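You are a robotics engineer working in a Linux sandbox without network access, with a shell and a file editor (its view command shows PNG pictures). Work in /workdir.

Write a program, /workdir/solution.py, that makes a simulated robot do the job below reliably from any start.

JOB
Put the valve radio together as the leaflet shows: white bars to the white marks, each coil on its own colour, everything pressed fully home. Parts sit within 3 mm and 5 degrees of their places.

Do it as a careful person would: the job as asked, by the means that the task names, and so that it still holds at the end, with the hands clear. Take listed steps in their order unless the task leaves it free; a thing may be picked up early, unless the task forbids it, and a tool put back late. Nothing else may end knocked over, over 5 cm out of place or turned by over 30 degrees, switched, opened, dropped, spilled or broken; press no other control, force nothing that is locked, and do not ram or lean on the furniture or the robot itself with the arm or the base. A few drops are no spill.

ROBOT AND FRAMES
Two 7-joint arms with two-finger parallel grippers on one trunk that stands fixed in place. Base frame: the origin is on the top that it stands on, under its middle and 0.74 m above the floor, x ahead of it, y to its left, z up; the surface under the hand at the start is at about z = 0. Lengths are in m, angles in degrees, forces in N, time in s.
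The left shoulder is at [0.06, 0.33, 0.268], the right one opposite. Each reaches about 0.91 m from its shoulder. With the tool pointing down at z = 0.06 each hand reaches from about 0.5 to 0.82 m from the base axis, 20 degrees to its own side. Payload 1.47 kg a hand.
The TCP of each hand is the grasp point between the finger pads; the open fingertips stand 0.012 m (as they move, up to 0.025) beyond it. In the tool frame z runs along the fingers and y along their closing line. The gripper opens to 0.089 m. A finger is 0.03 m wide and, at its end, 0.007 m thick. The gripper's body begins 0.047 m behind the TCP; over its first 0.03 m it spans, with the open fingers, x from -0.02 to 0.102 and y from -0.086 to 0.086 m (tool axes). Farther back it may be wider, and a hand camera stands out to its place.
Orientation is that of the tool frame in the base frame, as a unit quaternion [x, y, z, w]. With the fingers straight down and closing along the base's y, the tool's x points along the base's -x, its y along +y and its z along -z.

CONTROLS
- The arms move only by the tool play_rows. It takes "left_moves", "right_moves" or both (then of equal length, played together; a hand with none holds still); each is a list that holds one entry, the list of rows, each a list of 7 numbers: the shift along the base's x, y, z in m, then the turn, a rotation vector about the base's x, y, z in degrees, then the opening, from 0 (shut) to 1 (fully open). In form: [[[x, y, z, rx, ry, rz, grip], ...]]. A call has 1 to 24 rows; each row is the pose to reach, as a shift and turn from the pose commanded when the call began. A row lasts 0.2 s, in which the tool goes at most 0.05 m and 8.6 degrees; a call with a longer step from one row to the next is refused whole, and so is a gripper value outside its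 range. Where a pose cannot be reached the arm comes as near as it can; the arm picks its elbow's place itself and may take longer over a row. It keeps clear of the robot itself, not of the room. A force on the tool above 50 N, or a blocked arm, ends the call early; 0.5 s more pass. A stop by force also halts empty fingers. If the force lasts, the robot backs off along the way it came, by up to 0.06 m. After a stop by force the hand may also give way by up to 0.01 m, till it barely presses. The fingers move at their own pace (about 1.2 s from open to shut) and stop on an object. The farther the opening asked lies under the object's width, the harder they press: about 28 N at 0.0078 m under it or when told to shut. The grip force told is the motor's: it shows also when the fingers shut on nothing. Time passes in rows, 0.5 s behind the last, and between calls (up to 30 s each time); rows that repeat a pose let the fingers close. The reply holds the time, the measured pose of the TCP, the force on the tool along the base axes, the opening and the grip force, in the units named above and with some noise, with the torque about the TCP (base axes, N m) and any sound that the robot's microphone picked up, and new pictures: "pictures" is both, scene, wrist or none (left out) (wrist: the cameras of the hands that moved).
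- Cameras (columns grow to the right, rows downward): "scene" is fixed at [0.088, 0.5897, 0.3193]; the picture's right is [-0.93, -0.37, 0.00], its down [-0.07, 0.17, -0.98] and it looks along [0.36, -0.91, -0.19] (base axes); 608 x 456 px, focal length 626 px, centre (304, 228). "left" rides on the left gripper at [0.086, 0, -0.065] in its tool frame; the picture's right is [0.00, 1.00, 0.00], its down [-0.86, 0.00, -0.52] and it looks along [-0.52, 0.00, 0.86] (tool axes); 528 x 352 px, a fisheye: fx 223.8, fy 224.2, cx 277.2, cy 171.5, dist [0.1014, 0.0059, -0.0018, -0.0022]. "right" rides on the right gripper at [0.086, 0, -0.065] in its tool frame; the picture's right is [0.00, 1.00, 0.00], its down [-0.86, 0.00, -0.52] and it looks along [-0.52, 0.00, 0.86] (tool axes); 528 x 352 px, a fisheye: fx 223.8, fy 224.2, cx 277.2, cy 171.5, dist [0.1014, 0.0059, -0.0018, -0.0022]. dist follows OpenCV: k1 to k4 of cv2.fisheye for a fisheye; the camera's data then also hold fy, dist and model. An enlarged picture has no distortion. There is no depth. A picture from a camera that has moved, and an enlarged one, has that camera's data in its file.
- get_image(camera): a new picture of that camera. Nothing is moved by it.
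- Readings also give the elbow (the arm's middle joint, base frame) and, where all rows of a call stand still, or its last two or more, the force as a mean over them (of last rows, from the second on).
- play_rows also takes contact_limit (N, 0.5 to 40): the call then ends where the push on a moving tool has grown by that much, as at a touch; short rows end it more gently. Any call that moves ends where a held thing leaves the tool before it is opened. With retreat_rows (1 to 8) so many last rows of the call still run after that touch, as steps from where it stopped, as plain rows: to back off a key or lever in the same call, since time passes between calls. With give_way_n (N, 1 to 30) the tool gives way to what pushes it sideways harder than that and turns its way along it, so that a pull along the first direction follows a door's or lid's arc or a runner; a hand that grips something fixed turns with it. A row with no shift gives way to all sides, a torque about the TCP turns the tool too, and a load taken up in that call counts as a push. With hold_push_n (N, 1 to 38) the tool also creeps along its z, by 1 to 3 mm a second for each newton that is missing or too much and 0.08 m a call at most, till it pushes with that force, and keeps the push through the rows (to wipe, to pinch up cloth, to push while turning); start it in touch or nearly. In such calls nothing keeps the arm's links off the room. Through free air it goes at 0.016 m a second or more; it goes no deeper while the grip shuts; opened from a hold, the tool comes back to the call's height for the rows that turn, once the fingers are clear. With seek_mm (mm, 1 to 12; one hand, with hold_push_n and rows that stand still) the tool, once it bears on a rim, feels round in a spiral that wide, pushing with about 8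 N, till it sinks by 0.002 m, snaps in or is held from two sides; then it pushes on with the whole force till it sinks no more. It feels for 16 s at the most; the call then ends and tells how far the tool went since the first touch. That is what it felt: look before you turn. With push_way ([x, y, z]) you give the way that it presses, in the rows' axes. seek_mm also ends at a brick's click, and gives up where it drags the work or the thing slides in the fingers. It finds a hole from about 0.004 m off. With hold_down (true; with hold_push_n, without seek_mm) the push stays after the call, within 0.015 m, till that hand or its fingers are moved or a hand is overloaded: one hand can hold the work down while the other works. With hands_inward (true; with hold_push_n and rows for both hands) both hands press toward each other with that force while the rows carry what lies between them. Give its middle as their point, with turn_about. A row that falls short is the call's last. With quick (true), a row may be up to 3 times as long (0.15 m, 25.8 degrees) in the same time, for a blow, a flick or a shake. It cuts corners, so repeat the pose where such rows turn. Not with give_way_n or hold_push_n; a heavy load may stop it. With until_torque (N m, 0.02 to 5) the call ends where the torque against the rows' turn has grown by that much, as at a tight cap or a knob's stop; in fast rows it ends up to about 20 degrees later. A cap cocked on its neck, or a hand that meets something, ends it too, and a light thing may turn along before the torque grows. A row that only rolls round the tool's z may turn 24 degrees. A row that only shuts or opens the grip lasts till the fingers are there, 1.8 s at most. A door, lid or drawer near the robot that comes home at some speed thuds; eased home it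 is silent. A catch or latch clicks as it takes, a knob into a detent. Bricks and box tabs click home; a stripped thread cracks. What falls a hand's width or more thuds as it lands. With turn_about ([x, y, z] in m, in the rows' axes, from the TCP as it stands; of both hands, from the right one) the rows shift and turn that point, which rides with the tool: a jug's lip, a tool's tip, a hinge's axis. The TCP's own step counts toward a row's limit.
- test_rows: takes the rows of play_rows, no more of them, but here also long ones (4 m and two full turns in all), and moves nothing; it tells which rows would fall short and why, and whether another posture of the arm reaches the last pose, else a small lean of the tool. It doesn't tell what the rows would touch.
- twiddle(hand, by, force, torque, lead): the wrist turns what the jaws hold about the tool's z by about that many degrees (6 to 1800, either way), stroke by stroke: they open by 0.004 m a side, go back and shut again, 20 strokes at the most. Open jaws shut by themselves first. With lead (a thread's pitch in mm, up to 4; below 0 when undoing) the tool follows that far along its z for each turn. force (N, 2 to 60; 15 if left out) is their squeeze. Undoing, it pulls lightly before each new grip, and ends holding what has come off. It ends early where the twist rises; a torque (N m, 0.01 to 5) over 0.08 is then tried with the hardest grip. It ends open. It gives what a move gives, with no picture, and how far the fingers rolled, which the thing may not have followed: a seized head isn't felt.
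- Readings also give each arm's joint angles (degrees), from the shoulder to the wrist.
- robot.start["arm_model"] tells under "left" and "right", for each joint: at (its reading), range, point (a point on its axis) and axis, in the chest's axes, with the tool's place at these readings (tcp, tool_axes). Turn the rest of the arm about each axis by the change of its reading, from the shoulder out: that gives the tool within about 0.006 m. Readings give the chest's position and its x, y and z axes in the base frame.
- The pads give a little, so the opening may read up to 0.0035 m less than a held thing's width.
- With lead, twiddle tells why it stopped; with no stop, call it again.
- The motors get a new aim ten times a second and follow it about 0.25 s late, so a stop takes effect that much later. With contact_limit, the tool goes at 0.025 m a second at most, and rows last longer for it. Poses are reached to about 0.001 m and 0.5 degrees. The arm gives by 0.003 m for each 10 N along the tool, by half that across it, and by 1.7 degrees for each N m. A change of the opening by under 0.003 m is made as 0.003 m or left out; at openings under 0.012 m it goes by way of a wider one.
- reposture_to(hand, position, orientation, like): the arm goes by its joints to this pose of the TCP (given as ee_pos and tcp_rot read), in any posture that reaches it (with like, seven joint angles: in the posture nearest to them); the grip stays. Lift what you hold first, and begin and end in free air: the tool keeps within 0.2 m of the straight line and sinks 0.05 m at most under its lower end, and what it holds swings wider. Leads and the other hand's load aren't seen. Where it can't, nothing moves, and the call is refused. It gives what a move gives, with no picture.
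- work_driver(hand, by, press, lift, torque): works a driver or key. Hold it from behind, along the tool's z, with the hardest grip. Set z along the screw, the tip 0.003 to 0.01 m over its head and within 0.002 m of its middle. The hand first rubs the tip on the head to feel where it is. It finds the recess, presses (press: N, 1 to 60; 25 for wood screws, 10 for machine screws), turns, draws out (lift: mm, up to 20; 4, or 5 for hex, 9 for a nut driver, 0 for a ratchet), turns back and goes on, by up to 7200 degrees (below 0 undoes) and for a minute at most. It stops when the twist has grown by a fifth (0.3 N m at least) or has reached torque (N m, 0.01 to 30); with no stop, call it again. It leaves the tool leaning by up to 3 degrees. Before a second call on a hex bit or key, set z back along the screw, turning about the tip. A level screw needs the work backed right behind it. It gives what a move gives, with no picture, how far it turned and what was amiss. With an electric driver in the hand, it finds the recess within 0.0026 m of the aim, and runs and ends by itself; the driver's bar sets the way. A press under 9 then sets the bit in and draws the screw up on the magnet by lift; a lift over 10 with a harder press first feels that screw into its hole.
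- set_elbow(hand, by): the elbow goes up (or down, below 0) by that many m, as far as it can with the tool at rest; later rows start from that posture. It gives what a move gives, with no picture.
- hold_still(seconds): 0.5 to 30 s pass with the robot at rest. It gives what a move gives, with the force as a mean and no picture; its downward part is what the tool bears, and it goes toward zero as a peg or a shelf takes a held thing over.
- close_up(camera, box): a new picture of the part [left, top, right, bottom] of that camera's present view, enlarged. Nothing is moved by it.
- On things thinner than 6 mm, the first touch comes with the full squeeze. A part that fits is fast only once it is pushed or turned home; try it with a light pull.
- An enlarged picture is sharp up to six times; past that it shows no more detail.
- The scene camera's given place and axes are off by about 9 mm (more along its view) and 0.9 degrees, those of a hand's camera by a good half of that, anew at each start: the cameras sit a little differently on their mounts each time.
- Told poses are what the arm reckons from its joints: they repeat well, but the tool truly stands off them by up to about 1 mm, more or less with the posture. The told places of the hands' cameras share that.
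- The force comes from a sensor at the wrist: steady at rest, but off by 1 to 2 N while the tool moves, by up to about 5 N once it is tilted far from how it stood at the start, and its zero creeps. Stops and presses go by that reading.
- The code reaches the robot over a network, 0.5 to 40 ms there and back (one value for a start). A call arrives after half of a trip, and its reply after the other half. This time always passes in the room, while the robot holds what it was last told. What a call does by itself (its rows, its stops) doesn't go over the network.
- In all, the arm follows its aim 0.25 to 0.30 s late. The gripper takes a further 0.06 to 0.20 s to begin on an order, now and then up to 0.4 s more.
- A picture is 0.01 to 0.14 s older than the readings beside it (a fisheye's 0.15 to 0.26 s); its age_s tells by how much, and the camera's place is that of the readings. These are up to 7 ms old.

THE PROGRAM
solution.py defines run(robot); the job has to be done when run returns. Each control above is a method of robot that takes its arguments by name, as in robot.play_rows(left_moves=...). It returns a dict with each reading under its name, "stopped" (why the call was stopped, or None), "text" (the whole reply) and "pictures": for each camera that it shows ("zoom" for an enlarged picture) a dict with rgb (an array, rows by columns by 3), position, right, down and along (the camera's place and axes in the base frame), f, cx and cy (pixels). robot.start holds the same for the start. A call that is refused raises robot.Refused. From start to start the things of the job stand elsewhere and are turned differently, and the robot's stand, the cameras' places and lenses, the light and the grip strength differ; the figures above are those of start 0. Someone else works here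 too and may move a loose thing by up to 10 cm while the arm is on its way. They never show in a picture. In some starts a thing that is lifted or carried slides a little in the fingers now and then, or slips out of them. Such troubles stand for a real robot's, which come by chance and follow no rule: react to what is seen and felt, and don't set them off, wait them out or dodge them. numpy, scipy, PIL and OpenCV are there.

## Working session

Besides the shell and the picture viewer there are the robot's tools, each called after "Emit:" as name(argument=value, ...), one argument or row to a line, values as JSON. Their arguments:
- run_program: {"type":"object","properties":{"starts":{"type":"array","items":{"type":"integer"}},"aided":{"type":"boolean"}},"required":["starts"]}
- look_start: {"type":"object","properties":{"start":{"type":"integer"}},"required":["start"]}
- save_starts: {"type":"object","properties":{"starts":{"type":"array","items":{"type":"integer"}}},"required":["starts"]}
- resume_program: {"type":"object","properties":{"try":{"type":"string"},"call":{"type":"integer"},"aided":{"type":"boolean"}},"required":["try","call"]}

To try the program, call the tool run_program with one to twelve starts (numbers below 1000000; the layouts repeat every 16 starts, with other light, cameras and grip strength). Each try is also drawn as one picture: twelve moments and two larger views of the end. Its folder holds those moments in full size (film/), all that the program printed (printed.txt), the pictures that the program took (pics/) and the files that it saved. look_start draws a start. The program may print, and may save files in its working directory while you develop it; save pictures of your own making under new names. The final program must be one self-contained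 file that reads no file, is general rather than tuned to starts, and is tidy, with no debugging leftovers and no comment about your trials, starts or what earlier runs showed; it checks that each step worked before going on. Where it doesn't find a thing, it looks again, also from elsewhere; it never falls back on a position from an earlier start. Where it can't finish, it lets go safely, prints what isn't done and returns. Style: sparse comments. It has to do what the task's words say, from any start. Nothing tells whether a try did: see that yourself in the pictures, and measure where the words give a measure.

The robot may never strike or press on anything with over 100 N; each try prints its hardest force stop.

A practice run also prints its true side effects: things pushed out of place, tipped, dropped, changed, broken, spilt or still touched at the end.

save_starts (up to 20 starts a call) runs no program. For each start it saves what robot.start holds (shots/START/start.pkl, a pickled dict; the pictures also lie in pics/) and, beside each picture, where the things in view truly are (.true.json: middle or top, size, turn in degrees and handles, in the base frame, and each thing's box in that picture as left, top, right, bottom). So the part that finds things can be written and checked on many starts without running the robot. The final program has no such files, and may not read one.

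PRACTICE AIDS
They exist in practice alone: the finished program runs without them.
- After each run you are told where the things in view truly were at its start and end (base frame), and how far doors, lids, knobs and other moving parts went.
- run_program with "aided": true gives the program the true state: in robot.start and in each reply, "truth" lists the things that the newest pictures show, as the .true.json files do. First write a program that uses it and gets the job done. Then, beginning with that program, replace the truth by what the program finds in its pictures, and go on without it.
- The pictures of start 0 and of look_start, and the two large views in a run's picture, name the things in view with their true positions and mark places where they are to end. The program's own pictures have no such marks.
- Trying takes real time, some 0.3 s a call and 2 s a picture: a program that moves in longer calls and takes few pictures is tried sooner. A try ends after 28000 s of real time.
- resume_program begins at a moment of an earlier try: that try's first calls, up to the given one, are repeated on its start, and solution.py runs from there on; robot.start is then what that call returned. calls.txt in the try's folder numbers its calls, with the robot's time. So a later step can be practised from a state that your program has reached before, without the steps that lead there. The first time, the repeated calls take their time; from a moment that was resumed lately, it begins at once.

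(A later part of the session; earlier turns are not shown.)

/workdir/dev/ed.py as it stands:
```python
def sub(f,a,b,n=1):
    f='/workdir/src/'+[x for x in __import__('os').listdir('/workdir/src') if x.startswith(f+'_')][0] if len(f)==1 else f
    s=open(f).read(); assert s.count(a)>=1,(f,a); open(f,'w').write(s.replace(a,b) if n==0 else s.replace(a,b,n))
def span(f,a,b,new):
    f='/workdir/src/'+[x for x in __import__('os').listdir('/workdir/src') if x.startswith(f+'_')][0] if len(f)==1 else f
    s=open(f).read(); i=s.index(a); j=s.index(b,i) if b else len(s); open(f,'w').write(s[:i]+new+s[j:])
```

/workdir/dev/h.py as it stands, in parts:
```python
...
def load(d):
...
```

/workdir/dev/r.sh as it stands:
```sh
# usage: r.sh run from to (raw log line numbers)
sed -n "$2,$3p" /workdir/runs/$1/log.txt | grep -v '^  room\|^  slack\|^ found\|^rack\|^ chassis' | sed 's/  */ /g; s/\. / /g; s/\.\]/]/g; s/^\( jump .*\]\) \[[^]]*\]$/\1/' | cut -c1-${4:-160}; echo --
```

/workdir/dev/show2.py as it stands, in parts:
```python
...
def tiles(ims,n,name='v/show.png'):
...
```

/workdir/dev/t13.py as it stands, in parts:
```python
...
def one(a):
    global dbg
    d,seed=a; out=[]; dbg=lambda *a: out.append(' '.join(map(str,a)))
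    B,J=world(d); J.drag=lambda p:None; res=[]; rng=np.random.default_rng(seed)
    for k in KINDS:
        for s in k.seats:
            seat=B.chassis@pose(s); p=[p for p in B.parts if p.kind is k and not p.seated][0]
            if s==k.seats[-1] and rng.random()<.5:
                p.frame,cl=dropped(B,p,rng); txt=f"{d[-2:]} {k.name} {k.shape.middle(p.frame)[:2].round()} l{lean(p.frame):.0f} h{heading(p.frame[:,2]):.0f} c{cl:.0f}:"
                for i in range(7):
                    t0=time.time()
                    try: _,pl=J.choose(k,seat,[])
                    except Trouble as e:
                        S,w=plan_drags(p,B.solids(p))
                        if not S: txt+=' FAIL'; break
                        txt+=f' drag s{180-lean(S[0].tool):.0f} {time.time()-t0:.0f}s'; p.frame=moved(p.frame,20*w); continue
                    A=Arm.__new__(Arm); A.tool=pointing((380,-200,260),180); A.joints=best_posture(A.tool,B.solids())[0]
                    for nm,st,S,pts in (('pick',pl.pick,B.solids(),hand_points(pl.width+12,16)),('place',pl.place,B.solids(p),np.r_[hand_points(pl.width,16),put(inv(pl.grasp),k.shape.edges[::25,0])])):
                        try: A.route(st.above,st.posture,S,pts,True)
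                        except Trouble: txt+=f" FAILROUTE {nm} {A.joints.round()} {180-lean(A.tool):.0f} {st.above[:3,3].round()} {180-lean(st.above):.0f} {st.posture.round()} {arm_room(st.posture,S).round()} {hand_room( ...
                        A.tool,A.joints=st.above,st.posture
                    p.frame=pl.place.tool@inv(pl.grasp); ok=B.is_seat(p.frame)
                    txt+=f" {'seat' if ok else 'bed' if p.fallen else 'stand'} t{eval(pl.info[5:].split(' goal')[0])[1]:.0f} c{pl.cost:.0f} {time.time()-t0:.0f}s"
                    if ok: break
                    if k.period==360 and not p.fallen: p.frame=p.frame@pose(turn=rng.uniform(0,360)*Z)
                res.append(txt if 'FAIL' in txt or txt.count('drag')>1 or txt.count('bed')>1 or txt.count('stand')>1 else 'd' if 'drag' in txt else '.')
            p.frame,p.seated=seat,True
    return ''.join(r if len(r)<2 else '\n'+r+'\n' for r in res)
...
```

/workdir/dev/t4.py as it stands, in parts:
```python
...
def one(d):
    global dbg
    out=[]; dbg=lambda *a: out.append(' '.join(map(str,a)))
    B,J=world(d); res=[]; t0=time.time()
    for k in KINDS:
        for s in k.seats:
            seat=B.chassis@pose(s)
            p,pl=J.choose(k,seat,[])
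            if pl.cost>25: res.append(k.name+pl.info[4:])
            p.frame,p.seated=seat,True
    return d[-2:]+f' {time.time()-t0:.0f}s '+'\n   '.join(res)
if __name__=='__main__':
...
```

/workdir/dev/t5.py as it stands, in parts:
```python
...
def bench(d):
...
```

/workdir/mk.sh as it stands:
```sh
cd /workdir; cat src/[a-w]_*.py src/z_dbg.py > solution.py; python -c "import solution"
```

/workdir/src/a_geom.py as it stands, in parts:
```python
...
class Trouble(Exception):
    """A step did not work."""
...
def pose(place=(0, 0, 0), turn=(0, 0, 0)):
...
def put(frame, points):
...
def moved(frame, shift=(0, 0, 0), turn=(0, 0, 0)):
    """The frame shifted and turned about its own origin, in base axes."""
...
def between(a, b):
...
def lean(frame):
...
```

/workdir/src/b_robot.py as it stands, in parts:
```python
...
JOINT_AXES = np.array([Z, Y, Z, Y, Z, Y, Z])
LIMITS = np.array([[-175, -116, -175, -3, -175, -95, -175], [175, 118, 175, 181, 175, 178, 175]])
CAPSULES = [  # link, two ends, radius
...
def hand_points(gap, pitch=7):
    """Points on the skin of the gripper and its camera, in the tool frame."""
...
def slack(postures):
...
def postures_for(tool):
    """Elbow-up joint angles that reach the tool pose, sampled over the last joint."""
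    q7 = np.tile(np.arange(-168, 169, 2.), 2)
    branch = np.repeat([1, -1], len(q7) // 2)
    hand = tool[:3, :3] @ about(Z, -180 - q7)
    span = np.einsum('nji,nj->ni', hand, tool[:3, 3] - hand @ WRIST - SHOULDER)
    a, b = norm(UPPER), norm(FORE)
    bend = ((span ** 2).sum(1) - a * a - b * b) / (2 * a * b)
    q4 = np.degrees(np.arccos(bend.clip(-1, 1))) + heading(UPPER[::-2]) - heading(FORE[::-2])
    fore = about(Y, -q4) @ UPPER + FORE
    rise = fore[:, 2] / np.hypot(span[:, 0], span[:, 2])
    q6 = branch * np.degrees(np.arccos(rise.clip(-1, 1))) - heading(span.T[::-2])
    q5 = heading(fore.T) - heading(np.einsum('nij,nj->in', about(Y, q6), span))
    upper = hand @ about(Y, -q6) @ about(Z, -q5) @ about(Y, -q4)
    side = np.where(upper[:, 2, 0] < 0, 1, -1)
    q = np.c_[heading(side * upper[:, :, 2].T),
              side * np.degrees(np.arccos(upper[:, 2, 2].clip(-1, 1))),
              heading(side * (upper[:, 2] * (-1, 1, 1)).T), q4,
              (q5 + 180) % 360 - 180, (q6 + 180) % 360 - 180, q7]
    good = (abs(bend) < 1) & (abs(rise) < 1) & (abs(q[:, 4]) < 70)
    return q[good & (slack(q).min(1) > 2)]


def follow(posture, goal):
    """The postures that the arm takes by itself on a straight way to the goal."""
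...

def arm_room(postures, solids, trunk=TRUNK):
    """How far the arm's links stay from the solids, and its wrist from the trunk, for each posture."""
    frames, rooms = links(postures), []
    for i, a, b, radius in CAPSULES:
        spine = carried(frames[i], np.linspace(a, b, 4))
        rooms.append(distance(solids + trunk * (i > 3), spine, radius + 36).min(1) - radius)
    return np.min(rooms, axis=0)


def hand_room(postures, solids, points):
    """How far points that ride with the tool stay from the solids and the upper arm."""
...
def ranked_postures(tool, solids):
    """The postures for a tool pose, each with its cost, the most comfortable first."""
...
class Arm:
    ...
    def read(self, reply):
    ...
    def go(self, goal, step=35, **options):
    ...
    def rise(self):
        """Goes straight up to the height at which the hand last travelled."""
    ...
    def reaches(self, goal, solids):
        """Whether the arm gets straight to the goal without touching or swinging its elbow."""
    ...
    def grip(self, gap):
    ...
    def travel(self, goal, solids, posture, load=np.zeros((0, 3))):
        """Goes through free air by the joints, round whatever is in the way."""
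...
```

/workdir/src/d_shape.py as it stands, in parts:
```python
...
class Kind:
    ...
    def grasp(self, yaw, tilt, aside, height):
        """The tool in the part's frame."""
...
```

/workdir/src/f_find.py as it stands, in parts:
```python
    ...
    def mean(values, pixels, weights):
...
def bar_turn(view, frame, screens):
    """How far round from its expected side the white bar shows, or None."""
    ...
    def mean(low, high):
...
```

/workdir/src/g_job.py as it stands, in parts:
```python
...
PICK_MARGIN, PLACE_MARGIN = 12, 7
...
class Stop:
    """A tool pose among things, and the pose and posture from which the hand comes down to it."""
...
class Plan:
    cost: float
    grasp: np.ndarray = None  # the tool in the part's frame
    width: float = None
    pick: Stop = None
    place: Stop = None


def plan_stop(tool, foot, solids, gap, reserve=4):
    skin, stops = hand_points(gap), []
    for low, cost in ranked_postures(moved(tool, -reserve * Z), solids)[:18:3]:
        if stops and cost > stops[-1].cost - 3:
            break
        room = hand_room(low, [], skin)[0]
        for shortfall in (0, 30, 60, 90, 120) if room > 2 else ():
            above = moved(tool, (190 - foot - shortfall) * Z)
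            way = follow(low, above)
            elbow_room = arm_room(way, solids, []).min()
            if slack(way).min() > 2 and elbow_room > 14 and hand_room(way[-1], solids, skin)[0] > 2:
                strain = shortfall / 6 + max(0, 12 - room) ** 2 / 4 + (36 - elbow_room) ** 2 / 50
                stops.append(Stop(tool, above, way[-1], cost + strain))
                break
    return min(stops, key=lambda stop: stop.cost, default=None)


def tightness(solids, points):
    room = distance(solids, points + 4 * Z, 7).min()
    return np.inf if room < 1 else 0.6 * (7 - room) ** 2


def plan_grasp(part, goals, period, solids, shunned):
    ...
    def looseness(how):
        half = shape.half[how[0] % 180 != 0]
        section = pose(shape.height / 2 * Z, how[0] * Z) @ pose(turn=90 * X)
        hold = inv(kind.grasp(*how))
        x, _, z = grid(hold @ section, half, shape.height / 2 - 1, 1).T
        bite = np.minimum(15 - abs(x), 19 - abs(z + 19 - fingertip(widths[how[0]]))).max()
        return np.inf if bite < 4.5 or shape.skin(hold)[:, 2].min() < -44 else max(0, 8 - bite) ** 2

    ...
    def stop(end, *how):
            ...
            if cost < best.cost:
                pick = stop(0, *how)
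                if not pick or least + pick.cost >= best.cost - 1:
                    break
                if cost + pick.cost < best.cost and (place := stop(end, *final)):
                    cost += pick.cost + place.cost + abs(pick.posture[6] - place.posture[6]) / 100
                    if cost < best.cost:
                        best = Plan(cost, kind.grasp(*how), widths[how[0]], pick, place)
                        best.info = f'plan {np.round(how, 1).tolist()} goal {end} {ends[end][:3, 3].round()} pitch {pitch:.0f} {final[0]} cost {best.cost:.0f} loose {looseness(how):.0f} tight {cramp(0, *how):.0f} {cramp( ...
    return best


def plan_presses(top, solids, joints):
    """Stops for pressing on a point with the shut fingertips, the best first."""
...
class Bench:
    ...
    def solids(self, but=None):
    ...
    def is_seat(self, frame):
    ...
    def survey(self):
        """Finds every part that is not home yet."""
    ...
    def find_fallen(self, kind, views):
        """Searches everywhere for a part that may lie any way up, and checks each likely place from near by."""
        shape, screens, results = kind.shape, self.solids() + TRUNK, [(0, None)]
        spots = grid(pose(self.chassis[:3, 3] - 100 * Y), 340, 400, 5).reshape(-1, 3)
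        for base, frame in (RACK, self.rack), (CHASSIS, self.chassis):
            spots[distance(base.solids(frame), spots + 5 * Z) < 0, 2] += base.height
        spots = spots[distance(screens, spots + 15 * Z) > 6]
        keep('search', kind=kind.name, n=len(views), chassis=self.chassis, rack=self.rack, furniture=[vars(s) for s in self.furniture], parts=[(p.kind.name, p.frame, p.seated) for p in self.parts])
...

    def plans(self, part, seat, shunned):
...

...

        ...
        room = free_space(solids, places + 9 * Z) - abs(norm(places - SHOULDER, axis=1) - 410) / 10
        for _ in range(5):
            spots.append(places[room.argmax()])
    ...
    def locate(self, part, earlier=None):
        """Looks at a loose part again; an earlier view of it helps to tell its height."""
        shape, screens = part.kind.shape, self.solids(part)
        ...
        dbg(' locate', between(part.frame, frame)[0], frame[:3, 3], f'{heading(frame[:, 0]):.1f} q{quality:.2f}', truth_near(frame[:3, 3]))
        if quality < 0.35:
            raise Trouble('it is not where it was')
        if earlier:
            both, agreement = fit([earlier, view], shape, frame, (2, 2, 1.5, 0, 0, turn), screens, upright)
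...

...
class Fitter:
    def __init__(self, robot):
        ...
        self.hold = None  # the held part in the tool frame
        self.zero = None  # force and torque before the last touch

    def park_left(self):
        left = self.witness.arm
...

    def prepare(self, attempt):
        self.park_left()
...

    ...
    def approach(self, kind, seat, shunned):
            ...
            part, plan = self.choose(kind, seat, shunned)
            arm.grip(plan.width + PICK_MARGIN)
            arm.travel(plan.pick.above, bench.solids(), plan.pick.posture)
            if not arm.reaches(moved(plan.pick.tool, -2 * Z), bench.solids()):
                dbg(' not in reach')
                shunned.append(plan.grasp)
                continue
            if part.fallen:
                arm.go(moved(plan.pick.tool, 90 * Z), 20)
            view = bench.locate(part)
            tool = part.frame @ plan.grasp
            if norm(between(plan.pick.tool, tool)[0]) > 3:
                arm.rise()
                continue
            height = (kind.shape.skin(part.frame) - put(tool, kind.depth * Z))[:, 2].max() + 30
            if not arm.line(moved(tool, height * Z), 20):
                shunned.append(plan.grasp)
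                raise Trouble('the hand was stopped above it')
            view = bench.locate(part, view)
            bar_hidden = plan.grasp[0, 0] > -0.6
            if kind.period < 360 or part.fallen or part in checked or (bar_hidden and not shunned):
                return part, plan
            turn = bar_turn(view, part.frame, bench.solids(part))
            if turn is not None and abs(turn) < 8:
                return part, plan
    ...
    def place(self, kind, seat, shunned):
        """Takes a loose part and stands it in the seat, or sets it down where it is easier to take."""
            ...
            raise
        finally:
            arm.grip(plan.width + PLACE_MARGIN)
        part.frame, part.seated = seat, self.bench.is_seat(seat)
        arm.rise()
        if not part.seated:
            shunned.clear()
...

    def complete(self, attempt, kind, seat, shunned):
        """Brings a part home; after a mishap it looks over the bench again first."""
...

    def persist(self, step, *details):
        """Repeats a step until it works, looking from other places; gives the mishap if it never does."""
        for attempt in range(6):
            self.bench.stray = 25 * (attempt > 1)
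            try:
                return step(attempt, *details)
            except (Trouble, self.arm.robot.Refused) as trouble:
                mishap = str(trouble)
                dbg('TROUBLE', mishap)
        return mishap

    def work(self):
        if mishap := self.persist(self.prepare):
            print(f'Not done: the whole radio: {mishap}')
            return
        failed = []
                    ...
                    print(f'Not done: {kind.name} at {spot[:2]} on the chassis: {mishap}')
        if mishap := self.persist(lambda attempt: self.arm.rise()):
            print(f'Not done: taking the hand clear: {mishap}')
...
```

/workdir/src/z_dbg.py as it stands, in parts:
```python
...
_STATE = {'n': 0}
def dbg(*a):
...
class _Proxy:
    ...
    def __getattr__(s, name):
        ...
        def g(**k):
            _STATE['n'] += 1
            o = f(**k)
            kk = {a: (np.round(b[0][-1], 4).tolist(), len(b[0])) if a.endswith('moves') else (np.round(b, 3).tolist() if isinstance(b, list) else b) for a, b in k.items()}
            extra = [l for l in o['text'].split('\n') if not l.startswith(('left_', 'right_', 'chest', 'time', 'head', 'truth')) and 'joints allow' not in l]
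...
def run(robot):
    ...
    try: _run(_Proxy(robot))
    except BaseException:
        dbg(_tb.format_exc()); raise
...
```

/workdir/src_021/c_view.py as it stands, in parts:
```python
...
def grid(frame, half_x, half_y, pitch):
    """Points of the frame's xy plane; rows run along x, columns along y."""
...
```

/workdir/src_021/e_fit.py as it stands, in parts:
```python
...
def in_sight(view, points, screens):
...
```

```bash
cd /workdir && cat > /tmp/e5.py <<'E'
exec(open('dev/ed.py').read())
sub('b',"def arm_room(",'''def swings(posture, tool):
    """The farthest postures into which the arm may swing by itself to ease a sharply bent elbow."""
    q = postures_for(tool) if posture[3] > 172 else np.zeros((0, 7))
    q = q[(q[:, 3] > 172) & (norm(q - posture, axis=1) < 60)]
    return list(q[q[:, 3] < q[:, 3].min() + 0.4][[0, -1]]) if len(q) else []


def arm_room(''')
span('g',"def plan_stop(","def tightness",'''def plan_stop(tool, foot, solids, gap, reserve=4):
    """The best stop at a tool pose, or None; the hand lifts until the part's foot is above all else."""
    skin, lowest, stops = hand_points(gap), moved(tool, -reserve * Z), []
    for low, cost in ranked_postures(lowest, solids)[:24:3]:
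        if stops and cost > stops[-1].cost - 3:
            break
        room, swung = hand_room(low, [], skin)[0], swings(low, lowest)
        for shortfall in (0, 30, 60, 90, 120) if room > 2 else ():
            above = moved(tool, (190 - foot - shortfall) * Z)
            way = follow(low, above)
            if slack(way).min() < 2 or abs(way[:, 2]).max() > 85 or hand_room(way[-1], solids, skin)[0] < 2:
                continue
            elbow_room = arm_room(np.concatenate([way] + [follow(q, above) for q in swung]), solids, []).min()
            if elbow_room > 14:
                strain = shortfall / 6 + max(0, 12 - room) ** 2 / 4 + (36 - elbow_room) ** 2 / 50
                stops.append(Stop(tool, above, way[-1], cost + strain))
                stops[-1].info = f'q4 {low[3]:.1f} q5 {low[4]:.0f} er {elbow_room:.0f} s {shortfall}'  # dbg
                break
    return min(stops, key=lambda stop: stop.cost, default=None)


''')
sub('g'," lift {(pick.above - pick.tool)[2, 3]:.0f} {(place.above - place.tool)[2, 3]:.0f}'"," ({pick.info}) ({place.info})'")
sub('/workdir/dev/t4.py',"if pl.cost>25: res.append(k.name+pl.info[4:])","""if pl.cost>25: res.append(k.name+pl.info[4:])
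            st=plan_presses(put(seat,k.shape.height*Z),B.solids(p),pl.place.posture)[0]
            if st.cost>12: res.append(f'press {k.name} {st.cost:.0f} {180-lean(st.tool):.0f} {st.info}')""")
E
python /tmp/e5.py && sh mk.sh && time python dev/t4.py
```

```text
17 27s 
19 29s 
16 13s 
20 12s 
21 26s plug [-180.0, -25.0, -7.0, 17.6] goal 1 [ 323. -170.   46.] pitch 0 0 cost 53 loose 0 tight 0 0 stops 7 27 (q4 176.6 q5 5 er 36 s 0) (q4 179.0 q5 10 er 36 s 0)
22 13s 
23 24s 
24 15s 
25 13s 
26 17s 
27 36s small valve [0.0, 45.0, 0.0, 49.0] goal 1 [ 328. -244.   45.] pitch 0 0 cost 44 loose 0 tight 0 0 stops 20 3 (q4 173.6 q5 -1 er 36 s 0) (q4 125.3 q5 -10 er 36 s 0)
29 23s 
30 33s small valve [90.0, -15.0, 0.0, 49.0] goal 1 [ 328. -243.   45.] pitch 0 90 cost 52 loose 0 tight 17 0 stops 21 0 (q4 174.7 q5 -61 er 34 s 0) (q4 167.3 q5 -0 er 36 s 0)
31 21s 
real	2m33.428s
user	5m0.213s
sys	0m0.171s
```

```bash
cd /workdir && R="sh dev/r.sh"; $R 022_start1024 2862 2869;  sed -n 2870,2900p runs/022_start1024/log.txt | grep 'crystal' | cut -c1-150; $R 022_start1024 3530 3545 | grep -v jump; $R 022_start1026 2960 2967;  sed -n 2968,3040p runs/022_start1026/log.txt | grep -A4 'candidate crystal' | grep -v 'jump\|^--' | sed 's/  */ /g' | cut -c1-130 | head -18; time python dev/t13.py 0 | grep -o 'FAILROUTE[^]]*\][^]]*\][^]]*\][^]]*\][^]]*\]' | sed 's/\.//g; s/  */ /g' | head -12
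```

```text
 jump [ 430 -422 255] [ 14 -20 -24 131 -9 67 74]
TROUBLE it does not go in
crystal plan [-180.0, -5.0, 0.0, 24.0] goal 1 [ 323 -116 45] pitch 0 -180 cost 3 loose 0 tight 0 0 stops 0 0 lift 170 145
 jump [ 278 -390 230] [-16 -47 1 154 -0 78 -13]
 locate [0.31 0.61 0 ] [ 276.36 -389.18 19.72] -5.2 q0.75 TRUTH brown crystal [ 277 -390 30] yaw 87.0 tilt 0
 locate [-1.45 -0.86 0 ] [ 274.92 -390.03 19.72] -6.0 q0.07 TRUTH brown crystal [ 277 -390 30] yaw 87.0 tilt 0
--
 found crystal [(0.86, [276.0, -390.0]), (0.87, [276.0, -390.0])]
crystal plan [-180.0, -5.0, 0.0, 24.0] goal 1 [ 323. -116.   45.] pitch 0 -180 cost 3 loose 0 tight 0 0 stops 0 0 lift 170 145
 locate [ 0.59  0.6  -0.  ] [ 276.9  -389.69   19.72] -5.6 q0.74 TRUTH brown crystal [ 277. -390.   30.] yaw 88.0 tilt 0
 locate [0. 0. 0.] [ 276.9  -389.69   19.72] -5.6 q0.00 TRUTH brown crystal [ 277. -390.   30.] yaw 88.0 tilt 0
 candidate small valve 0.19 [ 326.9 -531.46 16.92] 86 -7
 settled 2 0.23 [ 326 -531.73 15.69] 88 -9 TRUTH small valve [ 320 -531 16] yaw -78.0 tilt 88
 candidate cream knob 0.70 [346.03 -71.66 54.06] 86 124
 settled 3 0.53 [345.92 -71.27 53.8 ] 85 124 TRUTH small cream knob [346 -71 54] yaw 35.0 tilt 86
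cream knob plan [-180.0, 85.0, 0.0, 11.0] goal 1 [ 443 -355 12] pitch 90 -180 cost 13 loose 0 tight 6 0 stops 0 0 lift 149 190
 locate [0.11 0.19 0 ] [351.27 -78.97 52.99] 121.9 q0.92 TRUTH small cream knob [346 -71 54] yaw 35.0 tilt 86
 locate [0 0 0] [351.27 -78.97 52.99] 121.9 q0.00 TRUTH small cream knob [346 -71 54] yaw 35.0 tilt 86
--
 jump [ 380 -455 257] [-33 -26 11 136 4 70 125]
TROUBLE it does not go in
crystal plan [-180.0, -10.0, 0.0, 24.0] goal 1 [ 323 -115 46] pitch 0 0 cost 7 loose 0 tight 0 0 stops 2 0 lift 169 144
 jump [ 240 -386 230] [-19 -51 4 155 0 86 -16]
 locate [0.43 0.3 0 ] [ 237.75 -385.92 20.71] -0.9 q0.79 TRUTH brown crystal [ 237 -386 30] yaw 89.0 tilt 0
 locate [ 0.69 -1.93 0 ] [ 238.43 -387.85 20.71] 3.1 q0.11 TRUTH brown crystal [ 237 -386 30] yaw 89.0 tilt 0
--
 candidate crystal 0.23 [ 578.82 -535.17 10.18] 89 -179
 settled 0 0.14 [ 579.55 -535.79 7.95] 89 -178 TRUTH big valve [ 477. -309. 19.] yaw -14.0 tilt 84
 candidate crystal 0.17 [ 326.69 -424.28 31.69] 87 -82
 candidate crystal 0.14 [ 285.46 -296.53 34.54] 90 25
 settled 3 0.12 [ 281.11 -292.36 40.49] 89 23 TRUTH small valve [ 256. -286. 36.] yaw 109.0 tilt 88
 candidate crystal 0.11 [ 321.21 -253.67 26.75] 88 88
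 settled 3 0.10 [ 321.19 -256.87 28.87] 82 87 TRUTH small valve [ 256. -286. 36.] yaw 109.0 tilt 88
 candidate crystal 0.25 [ 325.91 -440.38 29.41] 88 88
 settled 3 0.18 [ 326.56 -444.79 32.97] 92 89 TRUTH small valve [ 296. -447. 55.] yaw 90.0 tilt 0
 candidate crystal 0.23 [ 646.82 -534.83 11.16] 91 -1
 settled 0 0.22 [ 647.55 -535.61 9.71] 92 -2 TRUTH big valve [ 477. -309. 19.] yaw -14.0 tilt 84
 candidate crystal 0.18 [ 328.36 -375.34 31.61] 87 83
 settled 3 0.23 [ 329.46 -377.48 29.98] 90 89 TRUTH small valve [ 300. -388. 55.] yaw 87.0 tilt 0
 candidate crystal 0.16 [ 660.67 -525.05 10.05] 92 -7
 settled 0 0.16 [ 662.34 -526.77 8.21] 94 -2 TRUTH big valve [ 477. -309. 19.] yaw -14.0 tilt 84
TROUBLE it is not in sight
FAILROUTE pick [ 22 -25 0 136 0 69 22] 0 [ 395 -488 128] 65 [-151 63 84 160 4 23 -100] [36] [40]
FAILROUTE place [-151 63 84 160 4 23 -100] 65 [ 227 -326 217] 25 [ 7 -49 -20 156 2 90 45] [36] [40]
FAILROUTE place [-31 -43 2 152 1 91 13] 20 [ 350 -384 256] 65 [ 91 32 -84 121 -16 101 130] [36] [40]
FAILROUTE pick [ 22 -25 0 136 0 69 22] 0 [141 20 229] 44 [ 4 -27 35 154 -104 -53 39] [36] [26]
FAILROUTE place [ 4 -27 35 154 -104 -53 39] 44 [306 -50 252] 50 [ 27 -49 36 164 -25 26 -109] [36] [40]
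FAILROUTE pick [ 22 -25 0 136 0 69 22] 0 [ 428 -326 100] 55 [116 55 -85 176 -5 -23 81] [36] [40]
FAILROUTE place [116 55 -85 176 -5 -23 81] 55 [255 -77 217] 35 [ 29 -53 42 163 2 44 -119] [36] [40]
FAILROUTE pick [ 22 -25 0 136 0 69 22] 0 [ 316 -555 100] 55 [-172 55 83 175 -16 -2 -77] [36] [15]
FAILROUTE place [-172 55 83 175 -16 -2 -77] 55 [ 256 -171 217] 35 [ 26 -60 39 164 -2 63 -99] [36] [40]
FAILROUTE pick [ 22 -25 0 136 0 69 22] 0 [ 406 -536 161] 60 [ 73 52 -83 133 -8 56 114] [36] [40]
FAILROUTE place [ 73 52 -83 133 -8 56 114] 60 [ 273 -281 218] 30 [ 28 -52 -36 156 2 77 76] [36] [40]
FAILROUTE pick [ 22 -25 0 136 0 69 22] 0 [ 423 -371 101] 60 [115 63 -81 175 -6 -15 99] [36] [40]
real	9m17.696s
user	16m51.386s
sys	0m0.600s
```

```bash
cd /workdir && cat > /tmp/t.py <<'E'
exec(open('dev/show2.py').read().split("if __name")[0])
K=pickle.load(open('runs/022_start1024/S.pkl','rb'))
V=[k for k in K if k['tag']=='view' and k['side']=='right' and k['tool'][2,3]<125 and k['width']<40]
print([(k['call'],k['tool'][:3,3].round().tolist(),round(k['width'])) for k in V])
P={k['call']:k for k in K if k['tag']=='pic'}
tiles([cv2.resize(cv2.imdecode(np.frombuffer(P[k['call']]['pic']['rgb'],np.uint8),1),(240,240)) for k in V[:2]+V[-6:]],4)
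E
python /tmp/t.py
```

```text
[(3520, [278.0, -390.0, 95.0], 33), (3552, [278.0, -390.0, 95.0], 34), (3587, [278.0, -390.0, 96.0], 33), (3619, [278.0, -390.0, 95.0], 33), (3668, [274.0, -306.0, 86.0], 28), (3802, [267.0, -294.0, 83.0], 28), (3868, [273.0, -305.0, 87.0], 28), (4010, [273.0, -305.0, 87.0], 28), (4150, [275.0, -308.0, 85.0], 28), (4279, [461.0, -205.0, 67.0], 36), (4327, [345.0, -70.0, 115.0], 36), (4436, [346.0, -70.0, 114.0], 36), (4469, [345.0, -70.0, 114.0], 36), (4536, [345.0, -70.0, 114.0], 36), (4544, [345.0, -70.0, 114.0], 36), (4580, [345.0, -70.0, 114.0], 36), (4635, [345.0, -70.0, 114.0], 36), (4671, [345.0, -70.0, 114.0], 36), (4705, [345.0, -70.0, 114.0], 36), (4738, [345.0, -70.0, 114.0], 36)]
```

View /workdir/v/show.png

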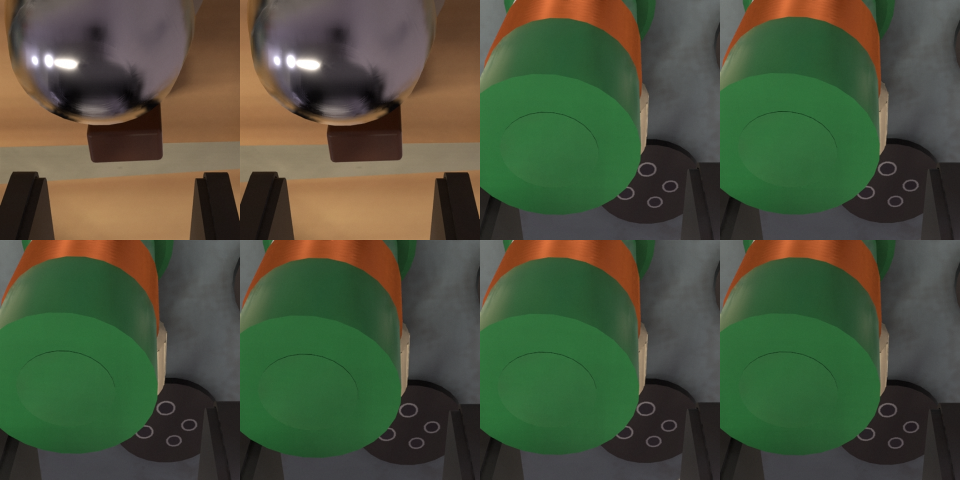

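```bash
cd /workdir && cat > /tmp/e6.py <<'E'
exec(open('dev/ed.py').read())
sub('b',"good = (abs(bend) < 1) & (abs(rise) < 1) & (abs(q[:, 4]) < 70)","good = (abs(bend) < 1) & (abs(rise) < 1) & (abs(q[:, [2, 4]]).max(1) < 70)")
sub('g',"if slack(way).min() < 2 or abs(way[:, 2]).max() > 85 or hand_room(way[-1], solids, skin)[0] < 2:","if slack(way).min() < 2 or abs(way[:, [2, 4]]).max() > 72 or hand_room(way[-1], solids, skin)[0] < 2:")
sub('g',"""        if quality < 0.35:
            raise Trouble('it is not where it was')
""","""        if in_sight(view, shape.skin(part.frame), screens).mean() < 0.5:
            return view
        if quality < 0.35:
            raise Trouble('it is not where it was')
""")
sub('g',"""        finally:
            arm.grip(plan.width + PLACE_MARGIN)
        part.frame, part.seated = seat, self.bench.is_seat(seat)
        arm.rise()
""","""        finally:
            arm.grip(plan.width + PLACE_MARGIN)
        part.frame, part.seated = seat, self.bench.is_seat(seat)
        arm.rise()
""")
span('g',"    def complete(","        for _ in range(5):",'''    def complete(self, kind, seat, shunned):
        """Brings a part home; after a mishap it looks over the bench again first."""
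        if self.upset:
            self.arm.rise()
            self.bench.survey()
''')
span('g',"    def persist(","    def work(",'''    def persist(self, step, *details):
        """Repeats a step until it works, looking from other places; gives the mishap if it never does."""
        for attempt in range(7):
            self.bench.stray = 25 * (attempt > 1)
            try:
                step(*details)
            except (Trouble, self.arm.robot.Refused) as trouble:
                self.mishap = str(trouble)
                dbg('TROUBLE', self.mishap, _STATE['n'])
            else:
                self.mishap = None
                break
        return self.mishap

''')
sub('g',"if self.upset:","if self.mishap:")
sub('g',"def prepare(self, attempt):","def prepare(self):")
sub('g',"self.persist(lambda attempt: self.arm.rise())","self.persist(self.arm.rise)")
sub('g',"""        self.zero = None  # force and torque before the last touch
""","""        self.zero = None  # force and torque before the last touch
        self.mishap = None  # what went wrong in the last step
""")
sub('g',"grid(pose(self.chassis[:3, 3] - 100 * Y), 340, 400, 5)","grid(pose(self.chassis[:3, 3] - (20, 100, 0)), 310, 400, 5)")
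sub('z',"            _STATE['n'] += 1\n","            _STATE['n'] += 1\n            if _tm.time() - _STATE.setdefault('t', _tm.time()) > 2100 or _STATE['n'] > 1900: raise KeyboardInterrupt\n")
sub('z',"    except BaseException:","    except KeyboardInterrupt: print('DEV ABORT')\n    except BaseException:")
sub('/workdir/dev/t13.py',"except Trouble: txt+=f\" FAILROUTE {nm} {A.joints.round()} {180-lean(A.tool):.0f}","except Trouble: txt+=f\" FAILROUTE {nm}")
E
python /tmp/e6.py && sh mk.sh && time python dev/t4.py && time python dev/t13.py 0 | tr -s '\n' | sed 's/\.\([] ]\)/\1/g; s/  */ /g' | cut -c1-330
```

```text
17 22s 
19 26s small valve [0.0, 50.0, 0.0, 49.0] goal 1 [ 328. -244.   45.] pitch 0 0 cost 27 loose 0 tight 0 0 stops 1 3 (q4 167.2 q5 -2 er 36 s 0) (q4 121.0 q5 -9 er 35 s 0)
16 12s 
20 11s 
21 24s plug [-180.0, -25.0, -7.0, 17.6] goal 1 [ 323. -170.   46.] pitch 0 0 cost 53 loose 0 tight 0 0 stops 7 27 (q4 176.6 q5 5 er 36 s 0) (q4 179.0 q5 10 er 36 s 0)
22 12s 
23 20s 
24 13s 
25 11s 
26 15s 
27 29s small valve [-180.0, -45.0, 0.0, 49.0] goal 1 [ 328. -244.   45.] pitch 0 -180 cost 47 loose 0 tight 0 0 stops 20 0 (q4 173.6 q5 -1 er 36 s 0) (q4 125.5 q5 -1 er 36 s 0)
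29 21s 
30 27s small valve [90.0, -15.0, 0.0, 49.0] goal 1 [ 328. -243.   45.] pitch 0 90 cost 53 loose 0 tight 17 0 stops 21 0 (q4 175.6 q5 -59 er 34 s 0) (q4 167.3 q5 -0 er 36 s 0)
31 19s 
Still running in the background as job /tmp/bash_jobs.1000/7083fd388fc4 (pid 2327).
real	2m11.006s
user	4m19.641s
sys	0m0.144s
```

```bash
tail -n +15 /tmp/bash_jobs.1000/7083fd388fc4/stdout; tail -4 /tmp/bash_jobs.1000/7083fd388fc4/stderr
```

```text
..
17 cream knob [ 183 -439] l90 h-119 c11: FAIL
d....
..d.
16 black knob [ 190 -124] l90 h-139 c29: bed t-100 c10 14s FAILROUTE pick [ 428 -326 99] 60 [114 56 -70 176 19 -26 71] [36] [40] FAILROUTE place [256 -77 217] 30 [ 30 -50 37 161 2 46 -122] [36] [40] seat t-30 c59 4s
.
..
20 red coil [ 351 -512] l90 h178 c29: FAILROUTE place [ 303 -430 244] 40 [-87 -13 52 124 14 104 4] [36] [40] stand t-40 c64 4s seat t0 c1 0s
..
20 black knob [ 275 -356] l90 h-150 c4: bed t105 c23 11s FAILROUTE pick [ 316 -553 103] 61 [-170 58 71 178 -29 -12 -84] [27] [22] FAILROUTE place [ 257 -166 217] 30 [ 16 -49 41 154 0 70 -85] [36] [40] seat t-30 c65 3s
20 cream knob [ 399 -552] l90 h61 c40: FAILROUTE pick [ 406 -536 101] 60 [ 65 52 -72 134 -10 51 122] [36] [40] FAILROUTE place [ 273 -281 218] 30 [ 28 -52 -36 156 2 77 76] [36] [40] seat t-30 c64 2s
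..
21 black knob [ 436 -382] l90 h135 c40: FAILROUTE pick [ 423 -371 101] 60 [113 58 -72 174 23 -16 77] [36] [40] FAILROUTE place [254 -76 217] 30 [ 30 -50 38 161 3 47 -121] [36] [40] seat t-30 c58 5s
d.
dd
23 plug [ 450 -179] l180 h-38 c30: drag s10 8s drag s0 9s drag s0 9s drag s0 8s drag s0 9s drag s0 9s drag s0 10s
.
24 green coil [ 453 -483] l90 h-64 c3: FAIL
.
24 crystal [ 193 -342] l90 h116 c36: bed t-120 c44 5s FAILROUTE pick [ 424 -393 100] 55 [ 88 41 -72 178 12 -44 52] [28] [40] FAILROUTE place [ 299 -115 197] 35 [ 23 -53 38 169 3 35 -128] [36] [40] seat t-35 c68 2s
24 plug [ 378 -235] l90 h54 c5: drag s20 5s drag s10 7s bed t-95 c20 5s FAILROUTE pick [ 428 -396 102] 45 [ 85 9 -68 172 45 -36 3] [34] [40] FAILROUTE place [ 306 -287 217] 45 [ -8 -3 14 125 4 103 4] [36] [40] stand t-45 c57 2s seat t-10 c6 0s
.
.d..d.
.
26 can [ 197 -482] l90 h65 c9: FAIL
.
27 crystal [ 389 -508] l90 h-173 c27: FAILROUTE pick [ 365 -511 99] 60 [-155 59 72 174 -25 -10 -73] [36] [40] FAILROUTE place [ 137 -559 228] 30 [-90 -55 37 156 -0 72 -89] [36] [40] stand t-30 c60 3s seat t0 c5 0s
.
.....
..d...
.

real	9m34.826s
user	17m26.599s
sys	0m0.369s
```

```bash
cd /workdir && cat > /tmp/e7.py <<'E'
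exec(open('dev/ed.py').read())
sub('b',"LIMITS = np.array([[-175, -116, -175, -3, -175, -95, -175], [175, 118, 175, 181, 175, 178, 175]])","LIMITS = np.array([[-110, -116, -78, -3, -78, 2, -175], [125, 50, 78, 181, 78, 178, 175]])  # the range used")
sub('b',"""    good = (abs(bend) < 1) & (abs(rise) < 1) & (abs(q[:, [2, 4]]).max(1) < 70)
    return q[good & (slack(q).min(1) > 2)]""","""    return q[(abs(bend) < 1) & (abs(rise) < 1) & (slack(q).min(1) > 2)]""")
span('g',"        room, swung = hand_room(","    return min(stops",'''        top = moved(tool, (190 - foot) * Z)
        ways = [follow(start, top) for start in [low] + swings(low, lowest)]
        elbow_rooms = np.min([arm_room(way, solids, []) for way in ways], axis=0)
        room = hand_room(low, [], skin)[0]
        for share in 5, 4, 3:
            way, elbow_room = ways[0][:share + 1], elbow_rooms[:share + 1].min()
            if elbow_room > 14 and min(room, slack(way).min()) > 2 and hand_room(way[-1], solids, skin)[0] > 2:
                above = moved(lowest, share / 5 * (top - lowest)[:3, 3])
                strain = 6 * (5 - share) + max(0, 12 - room) ** 2 / 4 + (36 - elbow_room) ** 2 / 50
                stops.append(Stop(tool, above, follow(way[-1], above)[-1], cost + strain))
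                stops[-1].info = f'q4 {low[3]:.1f} q5 {low[4]:.0f} er {elbow_room:.0f} s {share}'  # dbg
                break
''')
sub('g',"""mean() < 0.5:
            return view
""","""mean() < 0.5:
            return None
""")
sub('g','''"""Looks at a loose part again; an earlier view of it helps to tell its height."""''','''"""Looks at a loose part again and gives the view, unless it is hidden in it.

        An earlier view of the part helps to tell its height."""''')
span('g',"            arm.grip(plan.width + PICK_MARGIN)","            arm.rise()\n            bench.find_bar","""            arm.grip(plan.width + PICK_MARGIN)
            shunned.append(plan.grasp)
            arm.travel(plan.pick.above, bench.solids(), plan.pick.posture)
            if not arm.reaches(moved(plan.pick.tool, -2 * Z), bench.solids()):
                dbg(' not in reach')
                continue
            shunned.pop()
            view = bench.locate(part)
            if plan.suits(part):
                tool = part.frame @ plan.grasp
                height = (kind.shape.skin(part.frame) - put(tool, kind.depth * Z))[:, 2].max() + 30
                arm.go(moved(tool, height * Z), 20)
                view = bench.locate(part, view)
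            if not plan.suits(part):
                arm.rise()
                continue
            bar_hidden = plan.grasp[0, 0] > -0.6
            if kind.period < 360 or part.fallen or part in checked or (bar_hidden and not shunned):
                return part, plan
            turn = view and bar_turn(view, part.frame, bench.solids(part))
            if turn is not None and abs(turn) < 8:
                return part, plan
""")
sub('g',"""    place: Stop = None
""","""    place: Stop = None

    def suits(self, part):
        return norm(between(self.pick.tool, part.frame @ self.grasp)[0]) < 3.5
""")
sub('g',"return np.inf if bite < 4.5 or shape.skin(hold)[:, 2].min() < -44 else max(0, 8 - bite) ** 2","return np.inf if bite < 4.5 + shape.radius / 9 or shape.skin(hold)[:, 2].min() < -44 else max(0, 8 - bite) ** 2")
E
python /tmp/e7.py && sh mk.sh && time python dev/t4.py && time timeout 440 python dev/t13.py 0 | tr -s '\n' | sed 's/\.\([] ]\)/\1/g; s/  */ /g' | cut -c1-330
```

```text
17 13s 
19 21s 
16 8s 
20 8s 
21 16s plug [-180.0, -25.0, -0.0, 17.6] goal 1 [ 323. -170.   46.] pitch 0 0 cost 83 loose 0 tight 0 0 stops 31 40 (q4 177.9 q5 5 er 36 s 5) (q4 176.7 q5 33 er 36 s 5)
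22 8s 
23 11s 
24 8s 
25 7s 
26 9s 
27 27s small valve [90.0, -15.0, 0.0, 49.0] goal 1 [ 328. -244.   45.] pitch 0 90 cost 57 loose 0 tight 17 0 stops 26 0 (q4 176.6 q5 -56 er 34 s 5) (q4 167.3 q5 -0 er 36 s 5)
29 13s 
30 26s small valve [90.0, -15.0, 0.0, 49.0] goal 1 [ 328. -243.   45.] pitch 0 90 cost 54 loose 0 tight 17 0 stops 22 0 (q4 176.0 q5 -57 er 34 s 5) (q4 167.3 q5 -0 er 36 s 5)
31 12s 
..
17 cream knob [ 183 -439] l90 h-119 c11: FAIL
d...
19 cream knob [ 409 -479] l90 h-148 c40: drag s0 7s drag s0 7s drag s0 8s drag s0 7s drag s0 7s drag s0 7s drag s0 8s
..d..
16 cream knob [ 427 -335] l90 h-9 c40: drag s0 8s drag s0 8s drag s0 7s drag s0 8s drag s0 7s drag s0 7s drag s10 9s
......
20 cream knob [ 399 -552] l90 h61 c40: drag s0 7s drag s0 8s drag s0 8s drag s0 9s drag s0 8s drag s0 7s drag s0 7s
...
d.
dd
23 plug [ 450 -179] l180 h-38 c30: drag s10 2s drag s0 2s drag s0 2s drag s0 2s drag s0 2s drag s0 2s drag s0 2s
23 black knob [ 421 -323] l180 h2 c22: drag s0 5s drag s0 5s drag s0 5s drag s0 5s drag s0 5s drag s0 6s drag s0 5s
24 green coil [ 453 -483] l90 h-64 c3: FAIL
.
24 crystal [ 193 -342] l90 h116 c36: drag s30 2s FAIL
d
24 black knob [ 471 -281] l180 h65 c9: drag s0 5s drag s0 6s drag s0 6s drag s0 6s drag s0 6s drag s0 6s drag s0 5s
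.d..d
25 black knob [ 476 -344] l180 h-66 c20: drag s0 5s drag s0 5s drag s0 5s drag s0 7s drag s0 5s drag s0 5s drag s0 5s
.
26 can [ 197 -482] l90 h65 c9: FAIL
...
.....
..d...
.
real	1m35.737s
user	3m9.057s
sys	0m0.142s

real	7m3.941s
user	12m20.033s
sys	0m0.335s
```

```bash
cd /workdir && ls src dev && wc -l src/*.py && cat mk.sh mkf.sh
```

```text
dev:
XL.pkl
ba.pkl
ba.py
base0.py
base1.py
cal.pkl
d.sh
drift.py
drift2.py
drift3.py
ed.py
ev.py
fallen.py
found.pkl
h.py
hs.py
kin.py
kin2.py
l.sh
ls.py
margins.py
mont.py
r.sh
sba.py
show.py
show12.py
show2.py
show3.py
show4.py
sum.sh
t1.py
t10.py
t11.py
t12.pkl
t12.py
t12a.pkl
t13.py
t2.py
t3.py
t4.py
t5.py
t6.py
t7.py
t8.py
t9.py
top.py
vis0.py

src:
a_geom.py
b_robot.py
c_view.py
d_shape.py
e_fit.py
f_find.py
g_job.py
y_fault.py
z_dbg.py
   98 src/a_geom.py
  294 src/b_robot.py
   48 src/c_view.py
  185 src/d_shape.py
  179 src/e_fit.py
  148 src/f_find.py
  742 src/g_job.py
   23 src/y_fault.py
   47 src/z_dbg.py
 1764 total
cd /workdir; cat src/[a-w]_*.py src/z_dbg.py > solution.py; python -c "import solution"
cd /workdir; cat src/[a-w]_*.py src/z_dbg.py src/y_fault.py > solution.py
```

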